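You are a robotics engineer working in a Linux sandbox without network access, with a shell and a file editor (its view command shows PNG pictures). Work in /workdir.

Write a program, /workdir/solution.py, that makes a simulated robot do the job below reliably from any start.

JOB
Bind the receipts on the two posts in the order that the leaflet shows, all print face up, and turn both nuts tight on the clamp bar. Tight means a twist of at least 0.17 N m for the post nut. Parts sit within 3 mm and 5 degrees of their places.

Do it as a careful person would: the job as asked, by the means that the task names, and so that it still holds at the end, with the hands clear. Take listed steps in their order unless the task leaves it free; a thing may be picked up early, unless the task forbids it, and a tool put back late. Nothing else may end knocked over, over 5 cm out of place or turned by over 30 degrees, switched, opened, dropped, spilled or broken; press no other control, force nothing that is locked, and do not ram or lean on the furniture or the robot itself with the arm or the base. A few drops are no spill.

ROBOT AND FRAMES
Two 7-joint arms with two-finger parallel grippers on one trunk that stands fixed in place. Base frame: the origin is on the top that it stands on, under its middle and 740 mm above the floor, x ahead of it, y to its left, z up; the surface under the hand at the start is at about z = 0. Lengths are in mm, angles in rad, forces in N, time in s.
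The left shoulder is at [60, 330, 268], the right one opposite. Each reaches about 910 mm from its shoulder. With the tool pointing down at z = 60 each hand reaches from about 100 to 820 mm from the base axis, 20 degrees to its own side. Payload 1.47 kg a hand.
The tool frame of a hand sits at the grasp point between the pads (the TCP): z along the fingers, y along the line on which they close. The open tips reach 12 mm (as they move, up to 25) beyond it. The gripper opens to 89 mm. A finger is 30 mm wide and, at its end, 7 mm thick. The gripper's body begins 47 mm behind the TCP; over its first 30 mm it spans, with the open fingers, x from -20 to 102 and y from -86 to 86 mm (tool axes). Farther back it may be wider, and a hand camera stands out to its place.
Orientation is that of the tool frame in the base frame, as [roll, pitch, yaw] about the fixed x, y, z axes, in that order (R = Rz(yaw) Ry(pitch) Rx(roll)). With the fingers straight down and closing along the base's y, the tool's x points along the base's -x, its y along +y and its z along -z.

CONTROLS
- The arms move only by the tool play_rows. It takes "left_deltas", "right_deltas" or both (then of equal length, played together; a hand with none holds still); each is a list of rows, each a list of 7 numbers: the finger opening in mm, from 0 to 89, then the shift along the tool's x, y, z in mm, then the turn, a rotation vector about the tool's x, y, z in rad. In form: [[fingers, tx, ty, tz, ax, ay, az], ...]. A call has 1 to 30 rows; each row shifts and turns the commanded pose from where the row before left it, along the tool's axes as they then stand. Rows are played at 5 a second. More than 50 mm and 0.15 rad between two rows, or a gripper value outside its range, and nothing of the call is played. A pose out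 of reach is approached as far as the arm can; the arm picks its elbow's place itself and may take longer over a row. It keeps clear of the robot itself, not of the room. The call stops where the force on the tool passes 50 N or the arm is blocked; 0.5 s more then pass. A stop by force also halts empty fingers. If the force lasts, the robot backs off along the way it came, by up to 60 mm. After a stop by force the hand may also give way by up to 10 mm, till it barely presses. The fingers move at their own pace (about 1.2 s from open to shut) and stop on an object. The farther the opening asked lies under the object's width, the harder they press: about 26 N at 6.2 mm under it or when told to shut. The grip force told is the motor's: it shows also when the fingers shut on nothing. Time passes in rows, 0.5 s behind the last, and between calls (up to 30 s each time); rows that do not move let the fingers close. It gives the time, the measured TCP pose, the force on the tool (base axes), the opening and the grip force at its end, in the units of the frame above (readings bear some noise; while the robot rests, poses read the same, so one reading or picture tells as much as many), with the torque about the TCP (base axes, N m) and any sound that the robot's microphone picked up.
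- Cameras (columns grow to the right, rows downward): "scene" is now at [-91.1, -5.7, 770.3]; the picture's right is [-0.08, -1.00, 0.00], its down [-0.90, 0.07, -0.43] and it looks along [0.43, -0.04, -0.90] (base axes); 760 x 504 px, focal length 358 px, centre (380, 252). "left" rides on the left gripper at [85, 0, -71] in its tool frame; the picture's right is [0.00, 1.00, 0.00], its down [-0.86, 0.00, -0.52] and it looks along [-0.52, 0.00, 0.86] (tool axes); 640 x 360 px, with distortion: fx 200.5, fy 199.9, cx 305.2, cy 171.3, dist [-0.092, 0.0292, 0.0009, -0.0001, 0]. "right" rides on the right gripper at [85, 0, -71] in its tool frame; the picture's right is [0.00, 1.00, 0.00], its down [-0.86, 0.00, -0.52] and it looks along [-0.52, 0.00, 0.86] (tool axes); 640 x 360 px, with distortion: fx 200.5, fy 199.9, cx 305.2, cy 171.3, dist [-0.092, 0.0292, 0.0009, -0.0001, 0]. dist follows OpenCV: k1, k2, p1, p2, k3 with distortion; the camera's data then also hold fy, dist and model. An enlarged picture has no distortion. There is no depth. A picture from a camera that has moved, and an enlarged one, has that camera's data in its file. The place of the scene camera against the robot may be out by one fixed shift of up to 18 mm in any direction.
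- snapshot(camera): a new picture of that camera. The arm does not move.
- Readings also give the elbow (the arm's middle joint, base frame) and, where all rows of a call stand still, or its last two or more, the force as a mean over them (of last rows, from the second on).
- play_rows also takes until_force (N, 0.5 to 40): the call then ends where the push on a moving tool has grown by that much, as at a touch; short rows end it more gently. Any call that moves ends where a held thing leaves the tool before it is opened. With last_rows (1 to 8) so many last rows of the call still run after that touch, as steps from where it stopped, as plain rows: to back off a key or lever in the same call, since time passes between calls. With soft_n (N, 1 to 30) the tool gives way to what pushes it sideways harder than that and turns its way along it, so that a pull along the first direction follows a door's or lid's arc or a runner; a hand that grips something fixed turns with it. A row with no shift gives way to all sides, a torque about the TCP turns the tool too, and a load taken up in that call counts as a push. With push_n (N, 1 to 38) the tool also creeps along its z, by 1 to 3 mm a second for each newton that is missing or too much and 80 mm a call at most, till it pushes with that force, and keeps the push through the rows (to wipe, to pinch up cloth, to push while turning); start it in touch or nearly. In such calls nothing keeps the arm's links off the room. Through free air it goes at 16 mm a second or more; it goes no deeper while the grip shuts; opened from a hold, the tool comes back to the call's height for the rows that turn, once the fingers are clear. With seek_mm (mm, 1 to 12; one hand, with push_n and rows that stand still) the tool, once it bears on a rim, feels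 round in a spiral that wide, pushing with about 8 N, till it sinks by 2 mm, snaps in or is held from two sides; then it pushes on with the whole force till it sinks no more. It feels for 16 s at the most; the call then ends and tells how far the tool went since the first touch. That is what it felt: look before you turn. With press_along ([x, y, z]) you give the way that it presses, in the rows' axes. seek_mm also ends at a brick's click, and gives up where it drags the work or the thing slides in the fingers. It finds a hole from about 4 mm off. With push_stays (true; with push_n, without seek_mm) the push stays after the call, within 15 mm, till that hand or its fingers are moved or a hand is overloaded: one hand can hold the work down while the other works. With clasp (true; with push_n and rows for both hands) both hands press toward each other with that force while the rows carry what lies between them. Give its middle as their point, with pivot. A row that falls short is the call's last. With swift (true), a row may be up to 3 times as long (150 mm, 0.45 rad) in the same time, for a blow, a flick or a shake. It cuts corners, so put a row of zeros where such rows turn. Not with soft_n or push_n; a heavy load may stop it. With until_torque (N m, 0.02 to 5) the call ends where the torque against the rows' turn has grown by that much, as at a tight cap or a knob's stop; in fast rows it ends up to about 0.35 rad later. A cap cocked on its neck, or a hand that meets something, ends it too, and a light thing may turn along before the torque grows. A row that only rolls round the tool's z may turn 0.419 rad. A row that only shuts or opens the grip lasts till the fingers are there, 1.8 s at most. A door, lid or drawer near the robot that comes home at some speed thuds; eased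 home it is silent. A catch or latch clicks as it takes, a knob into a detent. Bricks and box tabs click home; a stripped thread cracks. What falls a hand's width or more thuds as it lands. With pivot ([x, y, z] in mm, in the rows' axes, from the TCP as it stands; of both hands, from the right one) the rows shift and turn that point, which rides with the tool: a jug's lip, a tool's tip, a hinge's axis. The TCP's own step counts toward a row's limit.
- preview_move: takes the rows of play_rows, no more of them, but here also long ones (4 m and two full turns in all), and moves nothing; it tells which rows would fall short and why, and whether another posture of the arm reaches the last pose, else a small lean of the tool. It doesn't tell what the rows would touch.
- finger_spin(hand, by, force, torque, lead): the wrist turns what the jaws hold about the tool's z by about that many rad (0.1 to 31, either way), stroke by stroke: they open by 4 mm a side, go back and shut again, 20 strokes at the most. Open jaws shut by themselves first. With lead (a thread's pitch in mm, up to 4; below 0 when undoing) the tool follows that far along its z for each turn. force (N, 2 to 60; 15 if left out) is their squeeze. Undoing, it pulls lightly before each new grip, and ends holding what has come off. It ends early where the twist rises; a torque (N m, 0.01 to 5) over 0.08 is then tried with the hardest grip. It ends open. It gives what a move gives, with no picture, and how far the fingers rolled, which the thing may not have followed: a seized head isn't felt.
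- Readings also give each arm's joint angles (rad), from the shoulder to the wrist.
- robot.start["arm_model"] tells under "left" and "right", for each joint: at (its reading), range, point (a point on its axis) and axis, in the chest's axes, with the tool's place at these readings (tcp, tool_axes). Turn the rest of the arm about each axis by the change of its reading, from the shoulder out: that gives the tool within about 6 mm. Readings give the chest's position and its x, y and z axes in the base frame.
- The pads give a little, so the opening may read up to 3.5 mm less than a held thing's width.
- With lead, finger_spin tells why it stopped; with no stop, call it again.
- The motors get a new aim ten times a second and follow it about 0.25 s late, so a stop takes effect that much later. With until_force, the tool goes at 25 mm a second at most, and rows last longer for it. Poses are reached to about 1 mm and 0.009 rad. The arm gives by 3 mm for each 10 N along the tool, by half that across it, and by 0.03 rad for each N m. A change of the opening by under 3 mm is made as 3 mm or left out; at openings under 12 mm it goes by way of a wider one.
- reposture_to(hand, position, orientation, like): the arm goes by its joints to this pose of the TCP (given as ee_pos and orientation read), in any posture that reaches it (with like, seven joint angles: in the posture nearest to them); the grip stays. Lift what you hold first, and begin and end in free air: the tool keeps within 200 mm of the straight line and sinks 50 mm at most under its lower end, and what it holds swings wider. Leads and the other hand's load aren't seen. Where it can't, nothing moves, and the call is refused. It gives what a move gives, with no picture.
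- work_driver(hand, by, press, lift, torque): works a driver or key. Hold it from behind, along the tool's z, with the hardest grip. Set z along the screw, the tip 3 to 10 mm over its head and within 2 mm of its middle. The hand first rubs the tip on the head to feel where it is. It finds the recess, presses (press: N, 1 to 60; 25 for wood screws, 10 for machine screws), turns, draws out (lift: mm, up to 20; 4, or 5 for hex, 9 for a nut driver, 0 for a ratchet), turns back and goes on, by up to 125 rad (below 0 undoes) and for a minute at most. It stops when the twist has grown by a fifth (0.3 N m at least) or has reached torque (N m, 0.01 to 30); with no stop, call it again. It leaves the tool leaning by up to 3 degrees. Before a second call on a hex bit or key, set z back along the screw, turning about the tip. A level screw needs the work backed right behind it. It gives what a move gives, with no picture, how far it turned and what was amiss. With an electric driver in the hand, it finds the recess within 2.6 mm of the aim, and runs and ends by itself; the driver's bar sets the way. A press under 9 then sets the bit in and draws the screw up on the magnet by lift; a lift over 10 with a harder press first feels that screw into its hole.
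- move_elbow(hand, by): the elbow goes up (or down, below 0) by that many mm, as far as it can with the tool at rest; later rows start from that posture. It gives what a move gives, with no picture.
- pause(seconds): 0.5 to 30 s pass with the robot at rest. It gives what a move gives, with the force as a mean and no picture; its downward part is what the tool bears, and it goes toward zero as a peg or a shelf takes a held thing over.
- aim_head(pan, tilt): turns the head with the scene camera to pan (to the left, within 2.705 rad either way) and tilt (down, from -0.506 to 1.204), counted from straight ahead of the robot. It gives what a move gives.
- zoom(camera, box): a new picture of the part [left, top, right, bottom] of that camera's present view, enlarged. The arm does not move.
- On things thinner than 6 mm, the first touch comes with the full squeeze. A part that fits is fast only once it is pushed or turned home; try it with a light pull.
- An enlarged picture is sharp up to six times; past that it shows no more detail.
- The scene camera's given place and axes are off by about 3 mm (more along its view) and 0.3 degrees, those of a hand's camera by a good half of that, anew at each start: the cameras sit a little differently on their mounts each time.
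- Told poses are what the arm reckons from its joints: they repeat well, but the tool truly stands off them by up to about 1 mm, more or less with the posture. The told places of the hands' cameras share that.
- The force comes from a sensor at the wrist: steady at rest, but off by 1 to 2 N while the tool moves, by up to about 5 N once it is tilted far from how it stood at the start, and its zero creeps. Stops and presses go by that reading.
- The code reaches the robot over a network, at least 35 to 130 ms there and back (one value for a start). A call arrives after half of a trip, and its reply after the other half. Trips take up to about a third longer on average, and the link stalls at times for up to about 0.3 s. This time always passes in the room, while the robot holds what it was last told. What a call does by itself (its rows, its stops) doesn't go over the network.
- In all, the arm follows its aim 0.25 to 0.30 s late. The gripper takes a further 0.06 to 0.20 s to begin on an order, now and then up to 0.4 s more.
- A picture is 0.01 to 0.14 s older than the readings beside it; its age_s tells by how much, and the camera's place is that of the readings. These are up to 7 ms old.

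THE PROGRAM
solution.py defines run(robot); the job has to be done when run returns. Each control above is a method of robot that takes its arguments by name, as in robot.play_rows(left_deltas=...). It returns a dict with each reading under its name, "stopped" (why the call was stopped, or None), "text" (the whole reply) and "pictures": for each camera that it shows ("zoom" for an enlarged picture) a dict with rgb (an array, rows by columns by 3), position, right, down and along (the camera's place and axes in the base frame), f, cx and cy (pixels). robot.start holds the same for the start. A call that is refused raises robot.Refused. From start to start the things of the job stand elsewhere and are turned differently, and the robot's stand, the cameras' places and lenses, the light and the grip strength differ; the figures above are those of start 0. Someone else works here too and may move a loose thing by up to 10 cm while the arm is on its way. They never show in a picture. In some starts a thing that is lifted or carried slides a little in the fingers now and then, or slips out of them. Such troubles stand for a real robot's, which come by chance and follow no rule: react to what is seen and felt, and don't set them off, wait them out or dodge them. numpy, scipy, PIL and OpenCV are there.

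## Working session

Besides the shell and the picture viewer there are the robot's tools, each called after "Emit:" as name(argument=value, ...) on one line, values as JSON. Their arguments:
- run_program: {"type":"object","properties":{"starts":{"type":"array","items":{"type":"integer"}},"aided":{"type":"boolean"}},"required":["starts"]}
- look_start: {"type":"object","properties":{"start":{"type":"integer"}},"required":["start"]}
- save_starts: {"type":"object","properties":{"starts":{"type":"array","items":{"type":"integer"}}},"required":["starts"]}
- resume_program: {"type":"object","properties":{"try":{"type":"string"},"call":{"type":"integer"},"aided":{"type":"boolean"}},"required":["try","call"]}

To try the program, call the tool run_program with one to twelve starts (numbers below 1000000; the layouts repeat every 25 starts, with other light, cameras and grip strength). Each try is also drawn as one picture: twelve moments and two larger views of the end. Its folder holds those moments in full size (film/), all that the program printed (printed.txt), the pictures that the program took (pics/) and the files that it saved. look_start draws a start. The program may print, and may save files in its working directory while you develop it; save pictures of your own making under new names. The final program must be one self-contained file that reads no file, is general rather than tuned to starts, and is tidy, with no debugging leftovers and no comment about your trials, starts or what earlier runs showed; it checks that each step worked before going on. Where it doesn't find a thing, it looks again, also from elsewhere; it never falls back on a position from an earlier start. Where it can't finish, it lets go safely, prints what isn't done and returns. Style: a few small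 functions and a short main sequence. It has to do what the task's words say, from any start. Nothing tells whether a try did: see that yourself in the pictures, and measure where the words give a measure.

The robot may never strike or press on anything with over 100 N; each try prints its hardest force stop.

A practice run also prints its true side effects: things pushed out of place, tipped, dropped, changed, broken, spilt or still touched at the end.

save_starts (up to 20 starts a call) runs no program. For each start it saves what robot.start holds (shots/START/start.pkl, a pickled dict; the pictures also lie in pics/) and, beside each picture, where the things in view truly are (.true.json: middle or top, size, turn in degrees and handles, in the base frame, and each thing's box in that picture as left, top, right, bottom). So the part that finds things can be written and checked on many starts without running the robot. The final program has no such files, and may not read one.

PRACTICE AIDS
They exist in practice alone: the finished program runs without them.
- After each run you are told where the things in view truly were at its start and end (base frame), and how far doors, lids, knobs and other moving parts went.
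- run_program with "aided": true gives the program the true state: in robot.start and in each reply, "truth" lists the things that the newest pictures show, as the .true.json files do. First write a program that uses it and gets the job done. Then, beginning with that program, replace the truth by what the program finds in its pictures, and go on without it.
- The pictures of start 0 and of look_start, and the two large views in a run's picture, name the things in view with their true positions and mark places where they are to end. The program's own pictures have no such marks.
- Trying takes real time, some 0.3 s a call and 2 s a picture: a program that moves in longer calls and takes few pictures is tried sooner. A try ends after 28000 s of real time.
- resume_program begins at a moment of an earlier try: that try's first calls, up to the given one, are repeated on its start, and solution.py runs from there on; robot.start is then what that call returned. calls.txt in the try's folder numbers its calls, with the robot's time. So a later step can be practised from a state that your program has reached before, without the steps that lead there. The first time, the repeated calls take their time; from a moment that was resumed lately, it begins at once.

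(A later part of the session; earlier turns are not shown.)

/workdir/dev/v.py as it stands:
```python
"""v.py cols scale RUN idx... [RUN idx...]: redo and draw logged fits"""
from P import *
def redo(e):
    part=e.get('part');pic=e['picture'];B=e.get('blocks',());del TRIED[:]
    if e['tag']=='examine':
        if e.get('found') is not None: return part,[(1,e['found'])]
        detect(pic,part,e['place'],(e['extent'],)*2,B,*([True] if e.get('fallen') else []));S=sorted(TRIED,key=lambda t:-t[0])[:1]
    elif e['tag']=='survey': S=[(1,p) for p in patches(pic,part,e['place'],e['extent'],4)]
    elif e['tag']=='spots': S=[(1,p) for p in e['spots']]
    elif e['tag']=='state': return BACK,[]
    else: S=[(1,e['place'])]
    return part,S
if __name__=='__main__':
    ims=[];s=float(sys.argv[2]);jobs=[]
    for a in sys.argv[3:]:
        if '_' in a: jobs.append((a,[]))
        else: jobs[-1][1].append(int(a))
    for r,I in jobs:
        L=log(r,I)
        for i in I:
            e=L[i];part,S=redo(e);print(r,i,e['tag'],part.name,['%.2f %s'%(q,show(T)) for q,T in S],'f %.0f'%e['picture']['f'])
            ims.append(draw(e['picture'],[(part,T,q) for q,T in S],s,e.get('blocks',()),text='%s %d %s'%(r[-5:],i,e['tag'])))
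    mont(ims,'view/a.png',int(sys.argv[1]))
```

```bash
cd /workdir && sed -n 290,490p src/d_job.py
```

```text
    if tilt_of(tool) > 0.9:
        clutter = (job.room_at(apply(tool, [[(0, 0, -back) for back in range(60, 300, 40)]])[..., :2]) < 15).mean()
    return (np.linalg.norm(tool[:2, 3] - arm.base) / 400 + abs(arm.twist(tool)) / 8 + max(0, foremost - 490) / 30
            + max(0, 215 - wrist_reach(arm, tool)) / 8 + 20 * bumps(job, part, tool) + 2 * clutter)


def grasps(part):
    """Turn, offset along the part and lean of each possible hold. What has fallen over is held to be swung back."""
    all_round = np.arange(24) * np.pi / 12
    if part == NUT:
        return [(turn, 3 * (lean > 0), lean) for turn in all_round for lean in (0, 0.25, 0.5, 0.7, 0.85)]
    if part == FINGERTIP:
        return itertools.product(all_round[::2], [14], (0.25, 0.5, 0.75))
    if part.nut:
        return [(0, 5, -0.2), (0, 5, 0)] if part == NUT_ON_EDGE else [(turn, 10, 1.15) for turn in all_round]
    if part.lie == "face down":
        return [*itertools.product((0, np.pi), (-45, -30), (1.0, 0.85)),
                *itertools.product((0, np.pi), (0, -25), [0.25])]
    offsets = (-6, 6, -25, -35, -50) if part == BACK else (0, -25, 25) if part.tab else (0, -20, 20, -45)
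    return itertools.product((0, np.pi), offsets, (0, 0.25, 0.45, 0.65))


def tipped(part, hold):
    """The tool's pose over a spot from which the part, once let go, falls one step nearer to lying as it should."""
    if part.sheet and tilt_of(hold) > 0.8:
        return level(-hold[0, 3], 0, 0) @ hold @ pose(turn=(0, -2, 0))
    swings = {BAR_ON_EDGE: (0.65, 0, 0), NUT_ON_EDGE: (0, 1.2, 0), NUT_FACE_DOWN: (0, -1.4, 0)}
    return hold @ pose(turn=swings.get(part, (0, 0, 0)))


def same_footing(part, tool, other):
    """Whether the fingers come down in the same places at these two poses."""
    tips = [apply(each, (0, 0, fingertip(part.size[1]))) for each in (tool, other)]
    return np.linalg.norm(tips[0] - tips[1]) < 12 and abs(tool[:3, 1] @ other[:3, 1]) > 0.98


def choose(job, part, place, onward=None):
    """The plainest hand and hold that reach the part and, if there are any, one of the paths onward."""
    def cost(option):
        arm, (_, offset, lean), hold = option
        flush = part.thin and (part == COVER or job.setbacks or job.tried)     # only a fingertip's corner gets at it
        worn = sum(1.5 for earlier in job.tried if same_footing(part, place @ hold, earlier))
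        best = {"flat": (0, 0.25 * bool(flush)), "on edge": (0, -0.2), "face down": (-45, 1.0)}[part.lie]
        return awkwardness(job, arm, part, place @ hold) + abs(offset - best[0]) / 25 + 8 * abs(lean - best[1]) + worn

    options = [(arm, grasp, holding(part, place, *grasp)) for arm in job.arms for grasp in grasps(part)]
    for arm, grasp, hold in sorted(options, key=cost):
        tool, above = place @ hold, hover(place @ hold)
        if abs(arm.twist(above)) < 3.05 and 185 < wrist_reach(arm, above) < 760 and not bumps(job, part, tool):
            paths = onward(arm, hold) if onward else [[above]]
            if paths:
                job.park(but=arm)
                there = [above, tool, above]
                if arm.reaches(there) and any(arm.reaches(there + arm.route(above, p[0]) + p[1:]) for p in paths):
                    note("choose", arm.name, np.array(grasp), cost((arm, grasp, hold)))  #D
                    return arm, grasp
    raise OutOfReach("no hand reaches the " + part.name)


def take(arm, part, tool, tries=0):
    """Goes down round the part and grips it. Tells whether it is between the fingers.

    The fingers reach farther as they shut, so the hand feels for what lies under the part and leaves room for that.
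    They would jar on the top itself and keep clear of it, by less with each try.
    """
    width = part.size[1]
    arm.opening = width + 10
    growth = fingertip(width) - fingertip(arm.opening)
    spare = min(1.2, part.size[2] - 1.3) - 0.2 * min(tries, 4)
    deepest = off_the_top(drawn_back(tool, -growth - (3 / -tool[2, 2] if part.thin else 1)), width, spare)
    if arm.move(hover(tool), drawn_back(tool, min(85, TRAVEL - tool[2, 3]))):
        touched = arm.touches(deepest)
        short = growth - (inv(tool) @ arm.tool)[2, 3] if touched else 0
        if short < 7:
            arm.settle(off_the_top(drawn_back(tool, short), width, spare))
            arm.grip(width - 7)
        note("take", part.name, tool, "short", short, (inv(tool) @ arm.tool)[:3, 3], "tips", tip_height(arm.tool, width), "width", arm.width)  #D
    if not arm.holds(part):
        release(arm, part)
    return arm.holds(part)


def release(arm, part):
    arm.grip(part.size[1] + 9)
    arm.move(hover(arm.aim), step=25)


def grasp_at(job, part, place, onward=None):
    """Looks at the part from close by and grips it. Returns the hand."""
    for _ in range(4):
        arm, grasp = choose(job, part, place, onward)
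        arm.opening = 89
        arm.travel(hover(place @ holding(part, place, *grasp)))
        expected, place = place, examine(arm, part, place, fallen=job.setbacks > 0)
        if place is None or job.is_bound(part, place) and not job.is_bound(part, expected):
            raise NotFound("the %s is no longer where it was seen" % part.name)
        place = min(symmetric(part, place), key=lambda same: np.linalg.norm(turn_of(inv(expected) @ same)))
        if np.linalg.norm(turn_of(inv(expected) @ place)) < 0.2 and abs(place[2, 3] - expected[2, 3]) < 15:
            job.tried.append(place @ holding(part, place, *grasp))
            if take(arm, part, job.tried[-1], len(job.tried) - 1):
                arm.hold = inv(place) @ arm.tool
                return arm
    raise NoGrip("the %s could not be gripped" % part.name)


def lowest(part, place):
    rim = outline(part)
    return min(apply(place, np.c_[rim, np.full(len(rim), z)])[:, 2].min() for z in (0, -part.size[2]))


def pick(job, part, place, onward):
    """Grips the part and lifts it. At the binder it may be jammed on a post, and is levelled and drawn straight up."""
    if tilt_of(place) > 0.3 and lowest(part, place) < 12 and job.setbacks % 3:
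        raise NoGrip("the %s leans on something" % part.name)
    arm = grasp_at(job, part, place, onward)
    job.held, place = (arm, part, arm.aim), arm.carried()
    if job.at_binder(place):
        free = levelled(place, place[2, 3] + 65 * np.sin(tilt_of(place)) + 2) @ arm.hold
        arm.move(free, at_height(free, TRAVEL), step=8, until_force=15)
    else:
        arm.move(drawn_back(arm.aim, 25), step=12)
    arm.move(hover(arm.aim), step=30)
    if not arm.holds(part):
        raise Setback("the %s slipped out" % part.name)
    return arm


def fetch(job, part, onward):
    """Finds the part and lifts it. If it lies badly for that, it is put right instead, which counts as a setback."""
    fallen = job.setbacks > 0
    for lie, place in sightings(job, lies(part), part.size[2] + 12 * part.thin, fallen):
        try:
            if (fallen or lie != part) and not job.is_bound(part, place):
                flat = raised(place, part.size[2] - lie.size[2])
                lie, place = identify(visit(job, place), lies(part), flat, fallen=fallen)
            if place is None or job.is_bound(part, place):
                continue
            if lie == part:
                with contextlib.suppress(OutOfReach):
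                    return pick(job, part, place, onward)
            set_aside(job, lie, place)
        except NotFound:
            continue
        except (OutOfReach, NoGrip):
            if not fallen:
                raise
            drag(job, lie, place)
        raise Setback("the %s had to be put right first" % part.name)
    raise NotFound("the %s is not to be seen" % part.name)


def put_down(job, tool):
    """Lowers what is held until it is just short of resting, as it would at this tool pose, and lets go."""
    arm, part, _ = job.held
    tool = off_the_top(raised(tool, 2), arm.width, 2)
    arm.move(raised(drawn_back(tool, 20), 20))
    if not arm.move(raised(tool, 10), until_force=4) or arm.touches(tool):
        arm.move(raised(arm.tool, 1.5))
    release(arm, part)
    job.held = None


def set_aside(job, part, place=None):
    """Lays the part on a free spot and returns that. One that has fallen over is set down slanted, to fall back."""
    turns = (0, 4) if part.lie == "flat" and not part.nut else (0, 4, 2, 6, 1, 3, 5, 7)
    spots = [spot @ level(0, 0, 0, turn * np.pi / 4) for spot in free_spots(job, part) for turn in turns]

    def paths(arm, hold):
        tool = tipped(part, hold)
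        tools = [at_height(spot, -lowest(part, tool @ inv(hold))) @ tool for spot in spots]
        easy = [tool for tool in tools if abs(arm.twist(tool)) < 2.8 and 215 < wrist_reach(arm, tool) < 700
                and awkwardness(job, arm, part, tool) < 3 and not near_wall(hover(tool))]
        return [[raised(hover(tool), max(0, tool[2, 3] - 35)), tool] for tool in easy[:6]]

    arm = fetch(job, part, paths) if place is None else pick(job, part, place, paths)
    above, tool = reachable(arm, paths(arm, arm.hold))[0]
    arm.move(at_height(arm.aim, above[2, 3]))
    arm.travel(above)
    put_down(job, tool)
    return tool @ inv(arm.hold)


def drag(job, part, place):
    """Presses a fingertip on the part and slides it off the binder and toward bare wood, to lie flat and clear."""
    def merit(way):
        length = np.linalg.norm(way)
        return job.at_binder(place) * way @ away / length / np.linalg.norm(away) - length / 300

    beside = apply(inv(job.binder), place[:3, 3])
    away = (place[:3, 3] - apply(job.binder, (np.clip(beside[0], -45, 45), 0, 0)))[:2]
    ways = [spot[:2, 3] - place[:2, 3] + 1e-3 for spot in free_spots(job, part)]
    way = max([*ways, 400 * away / np.linalg.norm(away)], key=merit)
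    way *= np.clip(np.linalg.norm(way), 50, 100) / np.linalg.norm(way)
    inner = np.maximum(0, np.array(part.size[:2]) / 2 - 14) * job.chance.choice((0.3, 1, 1))
    point = level(*apply(place, (*np.clip(200 * (way @ place[:2, :2]) / np.linalg.norm(way), -inner, inner), 0)))
    arm, grasp = choose(job, FINGERTIP, point, lambda _, hold: [[level(*way, 0) @ point @ hold]])
    tool = point @ holding(FINGERTIP, point, *grasp)
    arm.opening = 0
    arm.travel(hover(tool))
    arm.move(drawn_back(tool, 40))
    arm.move(drawn_back(tool, -15), step=2.5, until_force=3)
```

```bash
cd /workdir && cat src/a_head.py src/c_move.py
```

```text
"""Binds the receipts: wads, dividers, cover and clamp bar go onto the posts, then both nuts are turned tight.

Lengths are in mm, angles in rad. A pose is a 4x4 matrix in the base frame. A part's frame lies in the middle
of its top face, x along its length, y toward its holes, z out of its print.
"""
import contextlib
import itertools
from dataclasses import dataclass, field, replace

import cv2
import numpy as np
from scipy.spatial.transform import Rotation


@dataclass(frozen=True)
class Part:
    name: str
    size: tuple           # length, width, thickness
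    colour: tuple         # log red/green, log blue/green and log brightness, each against the wood of the top
    holes: tuple = ()     # x, y, radius
    tab: float = None     # y of a divider's tab
    shade: float = 0.35   # how far the log brightness may stray
    rounding: float = 0   # radius of its edges
    lie: str = "flat"     # or "face down" or "on edge"; the frame is then that of the side which is on top
    label: tuple = field(default=(), compare=False)   # left, bottom, right, top
    load: tuple = field(default=(), compare=False)    # blocks that stand on it and hide its edges

    @property
    def nut(self):
        return self.name == "nut"

    @property
    def sheet(self):
        return self.size[1] in (55, 57)

    @property
    def thin(self):
        return self.size[2] < 4

    @property
    def wall(self):
        """How much of its side shows. That of the bar mirrors what lies round it."""
        return {"clamp bar": 0, "nut": 11}.get(self.name, self.size[2])


def punched(y):
    return (-40, y, 3.25), (40, y, 3.25)


def wad(name, colour):
    return Part(name + " wad", WAD_SIZE, colour, punched(15.5))


def divider(name, colour, tab):
    return Part(name + " divider", (130, 55, 1.5), colour, punched(15.5), tab=tab, shade=0.5)


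WAD_SIZE = (130, 55, 12)
NAVY = (-0.37, 0.57, -0.62)
BACK = Part("binder back", (156, 70, 9), NAVY, label=(-66.1, 5.8, 54.1, 25.2), rounding=2.3)
COVER = Part("cover", (134, 57, 3), NAVY, punched(15.5), label=(-38, -21, 38, -1))
BAR = Part("clamp bar", (120, 18, 9), (-0.22, 0.34, 0.35), punched(0), shade=0.7)
BAR_ON_EDGE = replace(BAR, lie="on edge", size=(120, 9, 18), holes=())
NUT = Part("nut", (25, 25, 16), (-0.23, 0.35, -0.8), ((0, 0, 2.85),), shade=0.5)
NUT_ON_EDGE = replace(NUT, lie="on edge", size=(25, 25, 25))
NUT_FACE_DOWN = replace(NUT, lie="face down")
NUT_RINGS = (12.75, 0), (12.75, -11), (7, -16)    # radius and height of the knurled disc's rims and of the boss's
FINGERTIP = Part("fingertip", (0, 0, 0), NUT.colour)     # a point to be pressed on
FINGERS = Part("fingers", (30, 104, 0), NUT.colour, shade=1)
LEAFLET_ORDER = (
    wad("white", (-0.2, 0.28, 0.5)), divider("red", (0.79, 0.26, -0.31), -20.6),
    wad("yellow", (-0.15, -0.22, 0.36)), divider("green", (-0.93, -0.2, -0.37), -6.9),
    wad("pink", (0.11, 0.38, 0.3)), divider("orange", (0.37, -0.3, 0), 6.9),
    wad("blue", (-0.44, 0.5, 0.3)), divider("purple", (0.2, 0.99, -0.12), 20.6),
    COVER, BAR)
POSTS = np.array([[-46, 15.5, 78], [34, 15.5, 78]])   # their tips, in the frame of the back


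def lies(part):
    """The ways in which the part may come to lie, first as it should."""
    if part.sheet:
        return part, replace(part, lie="face down", tab=None, label=())
    return {NUT: (NUT, NUT_ON_EDGE, NUT_FACE_DOWN), BAR: (BAR, BAR_ON_EDGE)}.get(part, (part,))


# ---------------------------------------------------------------- poses

def pose(position=(0, 0, 0), turn=(0, 0, 0)):
    matrix = np.eye(4)
    matrix[:3, :3] = Rotation.from_rotvec(turn).as_matrix()
    matrix[:3, 3] = position
    return matrix


def level(x, y, z, yaw=0.0):
    return pose((x, y, z), (0, 0, yaw))


def apply(matrix, points):
    return np.asarray(points, float) @ matrix[:3, :3].T + matrix[:3, 3]


def turn_of(matrix):
    return Rotation.from_matrix(matrix[:3, :3]).as_rotvec()


def yaw_of(matrix):
    return np.arctan2(matrix[1, 0], matrix[0, 0])


def levelled(place, z):
    return level(*place[:2, 3], z, yaw_of(place))


def tilt_of(matrix):
    return np.arccos(min(1.0, abs(matrix[2, 2])))


def wrap(angle):
    return (angle + np.pi) % (2 * np.pi) - np.pi


inv = np.linalg.inv


# ---------------------------------------------------------------- moving

DOWN = pose(turn=(np.pi, 0, 0))     # turns a level frame into a tool frame with the fingers down
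PARKED = [-0.3, -0.96, -0.39, 2.5, -0.32, 1.56, -0.53]
ERR = []  #D
TRAVEL = 150                        # height of the TCP at which a held part clears the posts and the cartons


class Setback(Exception):
    """A step did not work out; it may when it is begun anew."""


class NotFound(Setback):
    pass


class OutOfReach(Setback):
    pass


class NoGrip(Setback):
    pass


def fingertip(opening):
    """How far the fingertips reach beyond the TCP."""
    return np.interp(opening, [0, 25, 40, 55, 62, 70, 89], [24.8, 25.2, 24, 22, 20.7, 18.7, 12.2])


def raised(place, by):
    return level(0, 0, by) @ place


def at_height(place, z):
    return raised(place, z - place[2, 3])


def drawn_back(tool, by):
    return tool @ pose((0, 0, -by))


def tip_height(tool, opening):
    """The height of the fingertips' lowest corner."""
    corners = box_corners(-15, -opening / 2, 15, opening / 2)
    return apply(tool, np.c_[corners, np.full(4, fingertip(opening))])[:, 2].min()


def off_the_top(tool, opening, spare):
    """The pose, raised if need be so that the fingertips stay this far over the top."""
    return raised(tool, max(0, spare - tip_height(tool, opening)))


def hover(tool):
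    """The pose at the travelling height from which the tool comes in to this one."""
    return at_height(drawn_back(tool, min(150, (TRAVEL - tool[2, 3]) / max(0.1, -tool[2, 2]))), TRAVEL)


def near_wall(tool):
    """Whether the wrist comes near the wall behind the top, or the leaflet that leans against it."""
    x, _, z = apply(tool, [(0, 0, -150), (0, 0, -270)]).T
    return (x > 430 + 0.7 * np.minimum(z, 240)).any()


def rows_along(start, goals, opening, step, turn_step):
    rows = []
    for goal in goals:
        shift, turn = goal[:3, 3] - start[:3, 3], turn_of(inv(start) @ goal)
        count = int(max(np.linalg.norm(shift) / step, np.linalg.norm(turn) / turn_step)) + 1
        for i in range(count):
            axes = (start @ pose(turn=turn * i / count))[:3, :3]
            rows.append([float(value) for value in (opening, *shift @ axes / count, *turn / count)])
        start = goal
    return rows


class Arm:
    """One arm with its camera. tool is its measured pose, aim the commanded one, from which the rows go on."""

    def __init__(self, robot, name):
        self.robot, self.name, self.side = robot, name, 1 if name == "left" else -1
        self.base = np.array([60, 330 * self.side])
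        self.opening, self.parked, self.stretched = 89, False, False
        self.hold = None    # the tool's pose in the frame of what it holds
        self.read(robot.start)
        self.aim = self.tool
        self.lens, self.lens_tool = robot.start["pictures"][name], self.tool
        self.eye, self.wood = apply(inv(self.tool), self.lens["position"]), wood_tint(self.lens)

    def read(self, reply):
        turn = Rotation.from_euler("xyz", reply[self.name + "_orientation"]).as_rotvec()
        self.tool = pose(reply[self.name + "_ee_pos"], turn)
        self.width, self.torque = reply[self.name + "_grip_width"], reply[self.name + "_wrist_torque"][2]
        self.wrist = -self.side * reply[self.name + "_joint angles"][6]     # grows as the tool rolls clockwise

    def play(self, rows, **limits):
        """Tells whether the rows were played to their end."""
        reply = self.robot.play_rows(**{self.name + "_deltas": rows}, **limits)
        self.read(reply)
        self.stretched = "out of reach" in reply["text"]
        done = not reply["stopped"] and not self.stretched
        tell(self, reply, done)  #D
        if not done or "push_n" in limits:
            self.aim = self.tool
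        return done

    def rest(self, count=1):
        return [[self.opening] + [0] * 6] * count

    def pressing(self, force):
        """The limits with which it presses straight down."""
        return dict(push_n=force, press_along=(-self.aim[2, :3]).tolist())

    def move(self, *goals, step=45, **limits):
        """Moves straight from goal to goal. Tells whether it got to the last."""
        rows = rows_along(self.aim, goals, self.opening, step, 0.14) + self.rest()
        self.aim, self.parked = goals[-1], False
        return all(self.play(rows[first:first + 30], **limits) for first in range(0, len(rows), 30))

    def touches(self, goal):
        """Moves toward the goal, the last stretch slowly, and tells whether it touched something before."""
        way = goal[:3, 3] - self.aim[:3, 3]
        near = pose(-8 * way / np.linalg.norm(way)) @ goal
        return not (self.move(near, until_force=4) and self.move(goal, step=1.6, until_force=4))

    def settle(self, goal):
        """Makes a short move, and corrects the fingertips' height for the play in the joints."""
        if not self.move(goal):     # fingers that come free of a touch may stop the move
            self.move(goal)
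        for _ in range(5):
            low = tip_height(goal, self.width) - tip_height(self.tool, self.width)
            if abs(low) < 0.4:
                return
            self.move(raised(self.aim, 0.6 * low))

    def sink(self, goal):
        """Goes straight down until it touches, at first in short legs that each make up for the play in the joints."""
        top, trim = self.aim[2, 3], np.zeros(2)
        for z in [*np.arange(top - 4, max(top - 38, goal[2, 3] + 2), -4), goal[2, 3]]:
            trim += 0.6 * (self.aim[:2, 3] - trim - self.tool[:2, 3])
            touched = not self.move(level(*trim, 0) @ at_height(goal, z), step=5, until_force=4)
            ERR.append(np.linalg.norm(self.tool[:2, 3] - goal[:2, 3]))  #D
            if touched:
                break
        note("sink", np.array(ERR)); del ERR[:]  #D

    def roll(self, by, **limits):
        count = int(abs(by) / 0.4) + 1
        self.aim = self.aim @ pose(turn=(0, 0, by))
        return self.play([[self.opening, 0, 0, 0, 0, 0, by / count]] * count + self.rest(2), **limits)

    def grip(self, opening):
        self.opening = float(min(opening, 89))
        self.play(self.rest())

    def holds(self, part):
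        return abs(self.width - part.size[1]) < 2.5

    def carried(self):
        """The pose of what it holds."""
        return self.tool @ inv(self.hold)

    def lift(self):
        if self.aim[2, 3] < TRAVEL - 1:
            self.move(at_height(self.aim, TRAVEL), step=25)

    def park(self):
        """Swings the arm out of the way of the other one and of the head's view."""
        if not self.parked:
            goal = level(200, 520 * self.side, 300) @ DOWN
            self.lift()
            self.move(*self.route(self.aim, goal))
            with contextlib.suppress(self.robot.Refused):
                self.read(self.robot.reposture_to(hand=self.name, position=goal[:3, 3].tolist(),
                                                  orientation=[np.pi, 0, 0], like=PARKED))
                self.aim = goal
            self.parked = True

    def bearing(self, place):
        x, y = place[:2, 3] - self.base
        return np.arctan2(y, x)

    def twist(self, place):
        """How far the wrist is wound at this tool pose."""
        return wrap(yaw_of(place) - self.bearing(place))

    def route(self, start, goal):
        """Waypoints that keep off the arm's own base and turn the wrist the way it is free to."""
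        yaws = [self.bearing(end) + self.twist(end) for end in (start, goal)]
        leans = [turn_of(level(0, 0, 0, -yaw) @ end @ DOWN) for yaw, end in zip(yaws, (start, goal))]
        nearest = min(300, *(np.linalg.norm(end[:2, 3] - self.base) + 40 for end in (start, goal)))
        points = []
        for share in (0.25, 0.5, 0.75):
            position, yaw, lean = (a + (b - a) * share for a, b in ((start[:3, 3], goal[:3, 3]), yaws, leans))
            out = position[:2] - self.base
            out *= max(1, nearest / np.linalg.norm(out))
            points.append(level(*(self.base + out), position[2], yaw) @ pose(turn=lean) @ DOWN)
        return points + [goal]

    def reaches(self, path):
        return reach_together({self: path})

    def travel(self, goal):
        if not self.move(*self.route(self.aim, goal)):
            raise Setback("the %s hand was stopped on its way" % self.name)
        off = inv(goal) @ self.tool
        if np.linalg.norm(off[:3, 3]) > 1.5 or np.linalg.norm(turn_of(off)) > 0.012:
            note("resync", off)  #D
            self.aim = self.tool

    def look(self, points):
        """An enlarged picture of the space round these points."""
        box = box_round(self.lens, apply(self.lens_tool @ inv(self.tool), points))
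        picture = self.robot.zoom(camera=self.name, box=box)["pictures"]["zoom"]
        return develop(dict(picture, position=apply(self.tool, self.eye)), self.wood)

    def blocks(self):
        """The gripper, as boxes that hide things from its camera."""
        half, tip = self.width / 2, fingertip(self.width)
        boxes = [((-45, -65, -200), (45, 65, -46))]
        for side in (-1, 1):
            for x, outer, low in ((16, half + 12, tip + 1), (19, half + 44, tip - 36)):
                boxes.append(((-x, min(side * half, side * outer), -50), (x, max(side * half, side * outer), low)))
        return [(self.tool, low, high) for low, high in boxes]


def reach_together(paths):
    """Whether these hands, one after the other, can each follow its path."""
    paths = {arm: arm.route(arm.aim, path[0]) + path[1:] for arm, path in paths.items()}
    if any(near_wall(tool) for path in paths.values() for tool in path):
        return False
    plans, deltas = {arm: rows_along(arm.aim, path, arm.opening, 1000, 4) for arm, path in paths.items()}, {}
    for arm in plans:
        deltas[arm.name + "_deltas"] = [row for mover, rows in plans.items()
                                        for row in (rows if mover is arm else arm.rest(len(rows)))]
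    try:
        text = arm.robot.preview_move(**deltas)["text"]
    except arm.robot.Refused as refusal:
        text = str(refusal)
    return "every row is in reach" in text


class Head:
    """The scene camera, aimed at the middle of the top."""

    def __init__(self, robot):
        self.robot = robot
        robot.aim_head(pan=-0.15, tilt=1.15)
        self.lens = robot.snapshot(camera="scene")["pictures"]["scene"]
        self.wood = wood_tint(self.lens)

    def look(self, points):
        return develop(self.robot.zoom(camera="scene", box=box_round(self.lens, points))["pictures"]["zoom"], self.wood)

    def blocks(self):
        return []
```

```bash
cd /workdir && ls runs/061_start322 && grep -v "^ *[0-9]* #" runs/061_start322/printed.txt | head -30; python dev/v.py 3 0.6 runs/061_start322 124 134 136 140 149 161 2>&1 | tail -3
```

```text
calls.txt
film
film.png
log.pkl
notes.txt
pics
printed.txt
solution.py
Setback: the purple divider is not in the hand as it should be
Setback: the purple divider had to be put right first
Setback: the cover slipped out
Setback: something is in the way beside the binder
Done: the receipts are bound and both nuts are tight.
end: robot time 1595, calls 1031, cpu 348
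    L=pickle.load(open(glob.glob('/workdir/runs/%s/log.pkl'%run)[0],'rb'))
                       ~~~~~~~~~~~~~~~~~~~~~~~~~~~~~~~~~~~~~~~~~^^^
IndexError: list index out of range
```

```bash
cd /workdir && cat dev/v.py; python dev/v.py 3 0.6 061_start322 124 134 136 140 149 161 2>&1 | tail -3
```

```text
"""v.py cols scale RUN idx... [RUN idx...]: redo and draw logged fits"""
from P import *
def redo(e):
    part=e.get('part');pic=e['picture'];B=e.get('blocks',());del TRIED[:]
    if e['tag']=='examine':
        if e.get('found') is not None: return part,[(1,e['found'])]
        detect(pic,part,e['place'],(e['extent'],)*2,B,*([True] if e.get('fallen') else []));S=sorted(TRIED,key=lambda t:-t[0])[:1]
    elif e['tag']=='survey': S=[(1,p) for p in patches(pic,part,e['place'],e['extent'],4)]
    elif e['tag']=='spots': S=[(1,p) for p in e['spots']]
    elif e['tag']=='state': return BACK,[]
    else: S=[(1,e['place'])]
    return part,S
if __name__=='__main__':
    ims=[];s=float(sys.argv[2]);jobs=[]
    for a in sys.argv[3:]:
        if '_' in a: jobs.append((a,[]))
        else: jobs[-1][1].append(int(a))
    for r,I in jobs:
        L=log(r,I)
        for i in I:
            e=L[i];part,S=redo(e);print(r,i,e['tag'],part.name,['%.2f %s'%(q,show(T)) for q,T in S],'f %.0f'%e['picture']['f'])
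            ims.append(draw(e['picture'],[(part,T,q) for q,T in S],s,e.get('blocks',()),text='%s %d %s'%(r[-5:],i,e['tag'])))
    mont(ims,'view/a.png',int(sys.argv[1]))
061_start322 140 examine purple divider ['1.00 [377.4 44.0 9.7 y100.0 t13.6]'] f 303
061_start322 149 survey purple divider ['1.00 [357.0 135.0 13.5 y-68.0 t0.0]', '1.00 [347.0 161.0 13.5 y-68.0 t0.0]', '1.00 [367.0 109.0 13.5 y-68.0 t0.0]', '1.00 [335.0 187.0 13.5 y-68.0 t0.0]'] f 482
061_start322 161 examine purple divider ['1.00 [371.9 137.3 7.6 y111.9 t13.6]'] f 306
```

View /workdir/view/a.png

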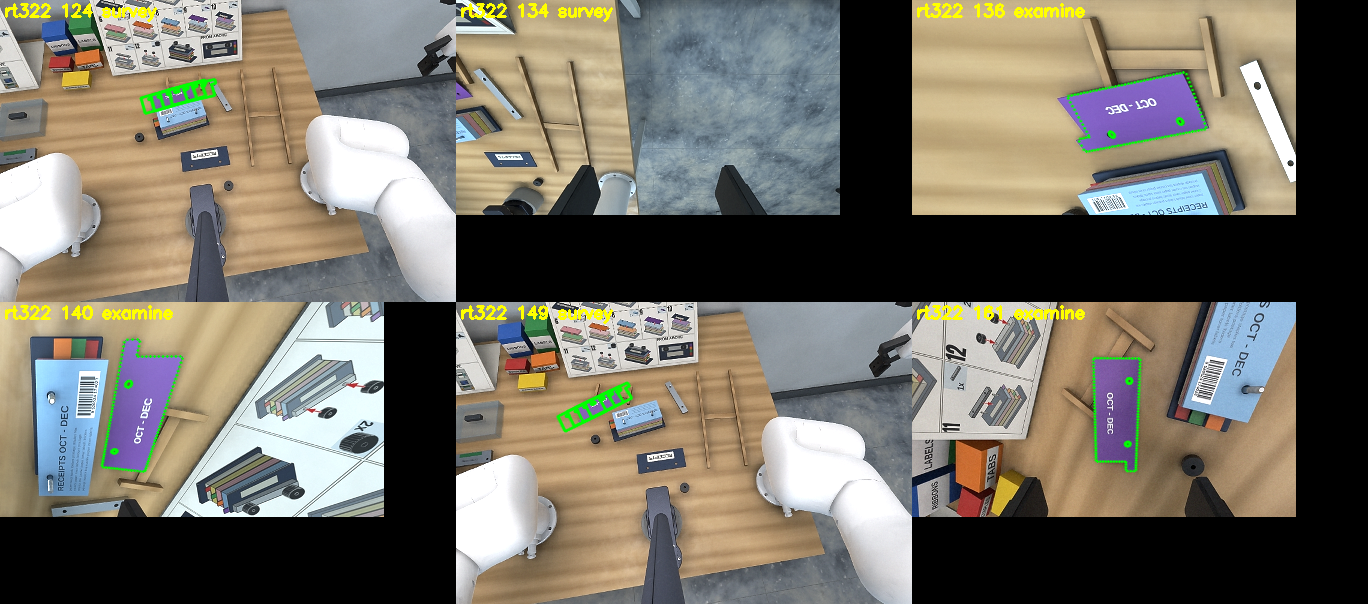

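```bash
cd /workdir && grep -H " drag " runs/*/notes.txt | cut -c1-200; echo; grep -c Setback runs/05[12]_*/notes.txt runs/061_*/notes.txt | tr '\n' ' '
```

```text
runs/044_start0/notes.txt: 257 #184 drag cover [237.7 135.9 3.2 y89.9 t0.0] [-52.31 -85.22] short -0.71
runs/044_start0/notes.txt: 384 #275 drag red divider [452.4 -96.1 12.6 y-166.6 t0.1] [-72.1   69.29] short -9.01
runs/044_start0/notes.txt: 471 #331 drag red divider [451.3 -92.3 12.4 y-172.1 t0.0] [-72.65  68.72] short -8.81
runs/044_start0/notes.txt: 551 #387 drag red divider [451.5 -90.6 12.4 y-174.0 t0.1] [-73.04  68.31] short -8.88
runs/044_start0/notes.txt: 682 #475 drag red divider [402.9 -100.8 1.6 y89.8 t0.0] [-59.04  80.71] short -0.69
runs/044_start0/notes.txt: 863 #615 drag white wad [363.8 213.0 11.8 y89.9 t0.0] [-69.76  67.05] short -0.14
runs/045_start0/notes.txt: 193 #144 drag cover [238.0 152.5 3.2 y90.1 t0.0] [ 34.27 -93.95] short -0.23
runs/045_start0/notes.txt: 384 #294 drag red divider [430.0 -277.8 14.5 y24.7 t0.1] [-47.14 -88.19] short -0.21
runs/048_start102/notes.txt:1069 #740 drag nut [109.9 247.0 25.0 y62.1 t0.0] [ 54.29 -83.98] short 4.97
runs/048_start102/notes.txt:1551 #1212 drag nut [108.9 246.9 25.0 y62.1 t0.0] [ 54.62 -83.76] short 8.75
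runs/048_start102/notes.txt:1672 #1285 drag nut [110.1 247.0 25.0 y62.1 t0.0] [ 54.23 -84.02] short 5.11
runs/048_start102/notes.txt:1788 #1358 drag nut [109.7 247.0 25.0 y62.0 t0.0] [ 54.34 -83.95] short 5.54
runs/048_start107/notes.txt: 967 #836 drag nut [45.6 9.8 25.0 y-3.1 t0.0] [73.72 67.57] short 23.86
runs/048_start124/notes.txt: 236 #236 drag red divider [332.2 -281.3 22.2 y-0.1 t0.1] [14.28 98.98] short 18.74
runs/048_start124/notes.txt: 319 #297 drag red divider [370.6 -194.3 21.5 y46.2 t0.1] [ 5.98 99.82] short 0.31
runs/048_start124/notes.txt:1002 #868 drag clamp bar [289.8 256.7 26.0 y89.6 t0.0] [ 16.73 -98.59] short -14.96
runs/048_start124/notes.txt:1052 #896 drag clamp bar [298.4 153.2 20.0 y90.2 t61.9] [-12.62 -99.2 ] short -9.96
runs/048_start124/notes.txt:1123 #994 drag clamp bar [277.7 119.7 64.2 y93.0 t59.8] [   0.98 -100.  ] short -14.64
runs/048_start124/notes.txt:1232 #1058 drag clamp bar [299.6 135.5 24.2 y-90.3 t5.8] [-13.96 -99.02] short -14.76
runs/048_start124/notes.txt:1305 #1156 drag clamp bar [269.3 24.4 57.4 y85.2 t66.4] [-56.3  -41.45] short -15.58
runs/048_start124/notes.txt:1358 #1184 drag clamp bar [267.2 4.6 57.6 y85.3 t66.5] [-54.23 -21.57] short -15.51
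runs/048_start124/notes.txt:1433 #1282 drag clamp bar [269.1 24.3 57.4 y85.2 t66.3] [-59.06 -41.32] short -15.50
runs/048_start124/notes.txt:1506 #1380 drag clamp bar [269.2 24.2 57.3 y85.2 t66.5] [-56.18 -41.23] short -14.82
runs/048_start124/notes.txt:1570 #1415 drag clamp bar [285.3 34.2 32.0 y75.8 t20.9] [-78.32 -48.18] short -14.61
runs/048_start124/notes.txt:1624 #1443 drag clamp bar [267.0 4.7 57.7 y85.4 t66.3] [-57.03 -21.69] short -14.97
runs/048_start124/notes.txt:1678 #1472 drag clamp bar [477.4 237.7 15.1 y-90.2 t65.1] [-90.49 -42.55] short 5.70
runs/048_start125/notes.txt: 569 #336 drag red divider [318.7 -52.6 25.7 y-87.2 t63.7] [-99.98   2.23] short -15.43
runs/048_start125/notes.txt: 641 #382 drag red divider [341.0 -49.2 1.1 y-90.0 t0.0] [99.97  2.38] short -0.51
runs/048_start125/notes.txt: 689 #411 drag red divider [380.7 -46.9 1.9 y-83.0 t0.1] [-99.2  -12.64] short -0.70
runs/048_start128/notes.txt: 351 #244 drag green divider [340.5 -120.5 25.8 y-133.8 t65.1] [ 71.58 -69.83] short -2.56
runs/048_start143/notes.txt: 235 #107 drag cover [492.8 -325.6 15.5 y92.1 t15.1] [-95.05 -31.08] short -7.39
runs/048_start143/notes.txt: 340 #168 drag cover [374.2 -360.1 14.4 y107.3 t5.3] [-52.03  85.4 ] short -6.24
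runs/048_start143/notes.txt: 446 #229 drag cover [318.8 -279.8 15.3 y113.1 t8.3] [ 73.26 -68.07] short -4.46
runs/048_start143/notes.txt: 550 #290 drag cover [371.8 -331.2 8.3 y113.1 t0.7] [28.83 95.75] short -5.94
runs/048_start143/notes.txt: 657 #351 drag cover [395.9 -289.2 6.6 y95.1 t0.8] [-82.36 -56.72] short -4.36
runs/048_start143/notes.txt: 758 #412 drag cover [309.6 -343.1 7.1 y94.7 t0.1] [98.29 18.39] short -4.52
runs/048_start143/notes.txt: 859 #473 drag cover [398.4 -329.0 7.8 y96.1 t0.5] [-83.38 -21.04] short -5.92
runs/048_start143/notes.txt: 960 #535 drag cover [314.0 -350.8 6.7 y95.3 t0.1] [91.38 40.61] short -4.16
runs/048_start143/notes.txt:1068 #596 drag cover [413.0 -309.4 7.7 y94.9 t0.6] [-88.99 -34.63] short -5.71
runs/048_start143/notes.txt:1158 #658 drag cover [328.0 -343.7 6.5 y94.0 t0.1] [88.97 41.68] short -3.89
runs/048_start143/notes.txt:1272 #719 drag cover [424.3 -306.7 6.8 y92.4 t1.0] [-95.92 -28.26] short -4.65
runs/050_start139/notes.txt: 561 #594 drag blue wad [4.1 -195.3 12.2 y-73.0 t0.1] [69.3 72.1] short -0.94
runs/051_start219/notes.txt: 701 #578 drag clamp bar [222.7 -68.1 21.4 y-45.3 t23.7] [-91.46 -40.43] short -1.94
runs/061_start322/notes.txt: 678 #448 drag purple divider [377.4 44.0 9.7 y100.0 t13.6] [-13.62  99.07] short -1.54

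runs/051_start201/notes.txt:0 runs/051_start202/notes.txt:1 runs/051_start206/notes.txt:2 runs/051_start208/notes.txt:4 runs/051_start211/notes.txt:4 runs/051_start212/notes.txt:1 runs/051_start213/notes.txt:0 runs/051_start216/notes.txt:2 runs/051_start219/notes.txt:4 runs/051_start222/notes.txt:7 runs/051_start223/notes.txt:1 runs/051_start224/notes.txt:4 runs/052_start250/notes.txt:1 runs/052_start253/notes.txt:1 runs/052_start254/notes.txt:1 runs/052_start255/notes.txt:3 runs/052_start257/notes.txt:4 runs/052_start259/notes.txt:0 runs/052_start260/notes.txt:2 runs/052_start264/notes.txt:1 runs/052_start267/notes.txt:3 runs/052_start268/notes.txt:1 runs/052_start270/notes.txt:4 runs/052_start271/notes.txt:2 runs/061_start301/notes.txt:3 runs/061_start302/notes.txt:0 runs/061_start306/notes.txt:0 runs/061_start308/notes.txt:1 runs/061_start311/notes.txt:0 runs/061_start312/notes.txt:7 runs/061_start315/notes.txt:0 runs/061_start316/notes.txt:1 runs/061_start319/notes.txt:2 runs/061_start322/notes.txt:4 runs/061_start323/notes.txt:2 runs/061_start324/notes.txt:4 
```

```bash
cd /workdir && grep -h Setback runs/05[12]_*/notes.txt runs/061_*/notes.txt | sed -E 's/(white|yellow|pink|blue) wad/WAD/; s/(red|green|orange|purple) divider/DIVIDER/' | sort | uniq -c | sort -rn
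```

```text
     14 Setback: the nut had to be put right first
      6 Setback: the nut could not be gripped
      6 Setback: the DIVIDER does not lie in its seat
      5 Setback: the right hand was stopped on its way
      5 Setback: the nut does not lie in its seat
      5 Setback: the clamp bar had to be put right first
      5 Setback: the WAD does not lie in its seat
      4 Setback: the cover slipped out
      4 Setback: the clamp bar does not lie in its seat
      3 Setback: the cover does not lie in its seat
      3 Setback: the DIVIDER is not in the hand as it should be
      3 Setback: the DIVIDER had to be put right first
      2 Setback: the nut does not go onto the posts
      2 Setback: the left hand was stopped on its way
      2 Setback: the WAD slipped out
      2 Setback: something is in the way beside the binder
      1 Setback: the nut slipped out
      1 Setback: the nut does not get tight
      1 Setback: the clamp bar slipped out
      1 Setback: the DIVIDER slipped out
      1 Setback: the DIVIDER could not be gripped
      1 Setback: no hand reaches the nut
```

```bash
cd /workdir && grep -n Setback runs/061_start312/notes.txt; awk 'NR>=1' runs/061_start312/notes.txt | grep -n "could not be gripped" | head -1; n=$(grep -n "could not be gripped" runs/061_start312/notes.txt | head -1 | cut -d: -f1); sed -n "$((n-28)),$((n+50))p" runs/061_start312/notes.txt | cut -c1-210
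```

```text
349:Setback: the nut had to be put right first
408:Setback: the nut could not be gripped
479:Setback: the nut could not be gripped
488:Setback: the nut could not be gripped
498:Setback: the nut could not be gripped
507:Setback: the nut could not be gripped
521:Setback: the nut could not be gripped
408:Setback: the nut could not be gripped
 998 #878 pinpoint hidden
1002 #882   ! right [396.8 45.2 116.9 y56.4 t0.9] w 23.20 F [-0.6, 0.2, -1.2] stopped in row 2 (right hand): the force on the tool changed by as much as was asked; the  []
1002 #882 sink [0.48 0.44 0.08 0.37]
1002 #882 lower: left 7.35
1003 #883   ! right [397.5 45.8 116.6 y56.4 t0.9] w 23.20 F [-0.5, -0.2, -0.7] stopped in row 3 (right hand): the force on the tool changed by as much as was asked; the  []
1003 #883 pushed: left 7.05
1009 #884   ! right [400.2 46.1 108.9 y56.3 t0.5] w 23.20 F [-0.1, 0.6, -0.3] stopped in row 3 (right hand): it sank and bears again, or is held from two sides; the com ['the right tool went since the first tou
1009 #884 sought: left -0.65
1013 #885   run [399.5 45.0 108.7 y-97.5 t0.7] w 23.20 wrist 2.58
1026 #890   run [399.0 46.3 103.4 y-89.3 t0.3] w 22.80 wrist 2.44
1038 #895   run [399.3 46.7 103.7 y-90.9 t0.4] w 22.80 wrist 2.44
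1051 #900   run [399.3 47.5 102.7 y-91.8 t0.1] w 23.20 wrist 2.46
1063 #905   run [399.4 47.4 102.5 y-93.0 t0.1] w 22.80 wrist 2.47
1075 #910   run [399.3 47.0 102.2 y-93.6 t0.0] w 23.20 wrist 2.48
1088 #915   run [399.5 46.9 103.5 y-93.7 t0.1] w 23.20 wrist 2.48
1100 #920   run [399.8 46.8 103.7 y-94.1 t0.1] w 23.20 wrist 2.48
1110 #925   ! right [399.7 46.0 104.3 y107.4 t0.1] w 23.20 F [-1.1, -1.8, 0.6] stopped in row 4 (right hand): the torque grew by the amount asked; the commanded pose is  []
1110 #925   run [399.7 46.0 104.3 y107.4 t0.1] w 23.20 wrist -0.89
1116 #930 examine cover flat 0.99 [357.8 34.9 65.3 y-5.2 t0.0] [] 256
1116 #931 posts [1.] 1.00 [364.4 34.5 8.6 y-5.3 t0.0] 257
1116 #932 lies at nut [0.94 0.69] [-0.1 -0.8 0.2 y-0.1 t0.0] 258
1116 #933 examine nut flat 0.75 [399.5 46.2 90.7 y-5.5 t0.0] [] 259
1116 #933 on posts nut [-0.1 -0.6 0.0 y-0.3 t0.0]
1119 #936 examine cover flat 0.99 [357.8 34.7 65.7 y-5.1 t0.0] [] 260
1119 #937 posts [1.] 1.00 [364.4 34.7 9.0 y-5.2 t0.0] 261
1125 #940 stance right [402.8 -19.6 66.0 y-1.2 t40.1] [320.0 54.3 105.2 y33.5 t0.0]
1138 #944 resync [-2.4 -0.5 -0.9 y0.4 t0.4]
1138 #945 examine nut flat 0.50 None ['0.50 [320.2 54.3 91.6 y-5.2 t0.0]'] 262
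Setback: the nut could not be gripped
1151 #953 survey cover 263
1151 #954 examine cover flat 0.70 [328.1 40.8 65.3 y-3.8 t0.0] [] 264
1156 #957 examine cover flat 1.00 [358.5 35.8 65.4 y-4.0 t0.0] [] 265
1156 #958 posts [0.9] 0.90 [365.0 35.2 9.0 y-4.0 t0.0] 266
1158 #961 examine cover flat 0.99 [358.4 35.7 65.2 y-4.0 t0.0] [] 267
1158 #962 posts [0.9] 0.90 [365.0 35.1 8.7 y-4.1 t0.0] 268
1163 #965 stance right [404.5 -12.0 69.5 y-0.0 t22.9] [320.2 53.8 104.9 y33.5 t0.0]
1172 #968   ! right [404.4 -13.4 69.1 y0.1 t22.6] w 0.00 F [-0.3, -0.7, -1.1] stopped in row 4 (right hand): the force on the tool changed by as much as was asked; the  []
1177 #970 examine nut flat 0.51 [319.9 54.6 90.7 y-4.0 t0.0] [] 269
1188 #975 take nut [319.9 54.6 104.9 y33.5 t0.0] short 0 [-1.29 -0.31 -0.22] tips 79.83 width 24.80
1194 #980   turn [319.3 54.4 104.8 y67.2 t0.1] w 24.80 twist 0.05 wrist -1.81 turned 0.20
1195 #981   turn [319.1 54.4 104.8 y56.0 t0.1] w 24.80 twist 0.04 wrist -1.62 turned 0.39
1196 #982   turn [319.0 54.5 104.8 y44.8 t0.1] w 24.80 twist 0.07 wrist -1.44 turned 0.59
1197 #983   turn [318.7 54.4 104.8 y33.5 t0.2] w 24.80 twist 0.08 wrist -1.25 turned 0.79
1198 #984   turn [318.6 54.5 104.8 y22.2 t0.2] w 24.80 twist 0.07 wrist -1.07 turned 0.98
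1200 #985   turn [318.5 54.6 104.8 y11.2 t0.2] w 24.80 twist 0.08 wrist -0.88 turned 1.18
1201 #986   turn [318.5 54.8 104.8 y-0.4 t0.2] w 24.80 twist 0.08 wrist -0.69 turned 1.37
1202 #987   turn [318.4 54.9 104.8 y-11.4 t0.2] w 24.80 twist 0.10 wrist -0.50 turned 1.57
1208 #992   turn [318.5 53.5 105.3 y67.2 t0.3] w 24.80 twist 0.03 wrist -1.80 turned 1.77
1210 #993   turn [318.3 53.7 105.3 y56.0 t0.3] w 24.80 twist 0.06 wrist -1.62 turned 1.96
1211 #994   turn [318.1 53.9 105.3 y44.7 t0.3] w 24.80 twist 0.10 wrist -1.43 turned 2.16
1212 #995   turn [317.9 54.1 105.3 y33.5 t0.3] w 24.80 twist 0.08 wrist -1.24 turned 2.36
1213 #996   turn [318.3 54.7 105.3 y22.2 t0.4] w 24.80 twist 0.07 wrist -1.05 turned 2.55
1214 #997   turn [318.3 54.8 105.3 y10.7 t0.4] w 24.40 twist 0.02 wrist -0.87 turned 2.75
1216 #998   turn [317.8 54.6 105.2 y-0.5 t0.4] w 23.20 twist 0.07 wrist -0.67 turned 2.95
1217 #999   turn [317.8 54.7 105.2 y-11.6 t0.2] w 23.20 twist 0.12 wrist -0.49 turned 3.14
1225 #1004   turn [318.6 53.6 105.3 y67.3 t0.2] w 23.20 twist 0.13 wrist -1.84 turned 3.34
1226 #1005   turn [318.6 54.1 105.3 y56.1 t0.1] w 23.20 twist 0.12 wrist -1.65 turned 3.53
1227 #1006   turn [318.5 54.2 105.3 y44.9 t0.2] w 23.20 twist 0.15 wrist -1.46 turned 3.73
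1228 #1007   turn [318.3 54.4 105.2 y33.5 t0.2] w 23.20 twist 0.14 wrist -1.27 turned 3.93
1230 #1008   turn [318.3 54.6 105.2 y22.3 t0.3] w 23.20 twist 0.16 wrist -1.08 turned 4.12
1231 #1009   turn [318.2 54.9 105.0 y11.0 t0.3] w 23.20 twist 0.16 wrist -0.89 turned 4.32
1232 #1010   turn [318.2 55.2 104.9 y0.0 t0.3] w 23.20 twist 0.15 wrist -0.70 turned 4.52
1233 #1011   turn [318.3 55.6 104.7 y-11.4 t0.2] w 23.20 twist 0.14 wrist -0.50 turned 4.71
1241 #1016   turn [319.4 54.0 105.3 y67.7 t0.0] w 23.20 twist 0.18 wrist -1.85 turned 4.91
1242 #1017   turn [318.8 53.8 104.9 y56.8 t0.2] w 24.40 twist 0.29 wrist -1.67 turned 5.11
1243 #1018   turn [317.1 53.9 105.1 y45.3 t0.1] w 24.80 twist 0.22 wrist -1.48 turned 5.30
1253 #1026 examine cover flat 0.99 [359.6 39.1 64.9 y-6.8 t0.0] [] 270
1253 #1027 posts [1.] 1.00 [366.4 38.3 8.9 y-7.1 t0.0] 271
1259 #1030 stance left [311.0 99.7 65.9 y-154.4 t40.1] [402.1 49.5 105.1 y-32.2 t0.0]
1274 #1035 examine nut flat 0.84 [402.1 48.5 90.9 y-6.8 t0.0] [] 272
1282 #1040 take nut [402.1 48.5 105.1 y-32.2 t0.0] short 0 [-0.08 -0.08 -0.17] tips 80.08 width 23.60
1289 #1045   turn [402.3 48.9 105.3 y1.4 t0.1] w 23.60 twist 0.02 wrist 1.12 turned 0.20
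1290 #1046   turn [402.3 48.9 105.3 y-9.8 t0.2] w 23.60 twist 0.02 wrist 1.30 turned 0.39
1292 #1047   turn [402.3 48.9 105.2 y-20.8 t0.1] w 23.20 twist 0.04 wrist 1.47 turned 0.59
1293 #1048   turn [402.3 48.9 105.2 y-32.2 t0.1] w 23.20 twist 0.04 wrist 1.65 turned 0.79
1294 #1049   turn [402.2 48.9 105.2 y-43.6 t0.2] w 23.20 twist 0.04 wrist 1.84 turned 0.98
1295 #1050   turn [402.2 48.9 105.1 y-54.6 t0.1] w 23.20 twist 0.04 wrist 2.01 turned 1.18
1296 #1051   turn [402.2 48.9 105.1 y-66.0 t0.1] w 23.20 twist 0.06 wrist 2.19 turned 1.37
1298 #1052   turn [402.2 48.9 105.1 y-77.3 t0.1] w 23.20 twist 0.06 wrist 2.39 turned 1.57
```

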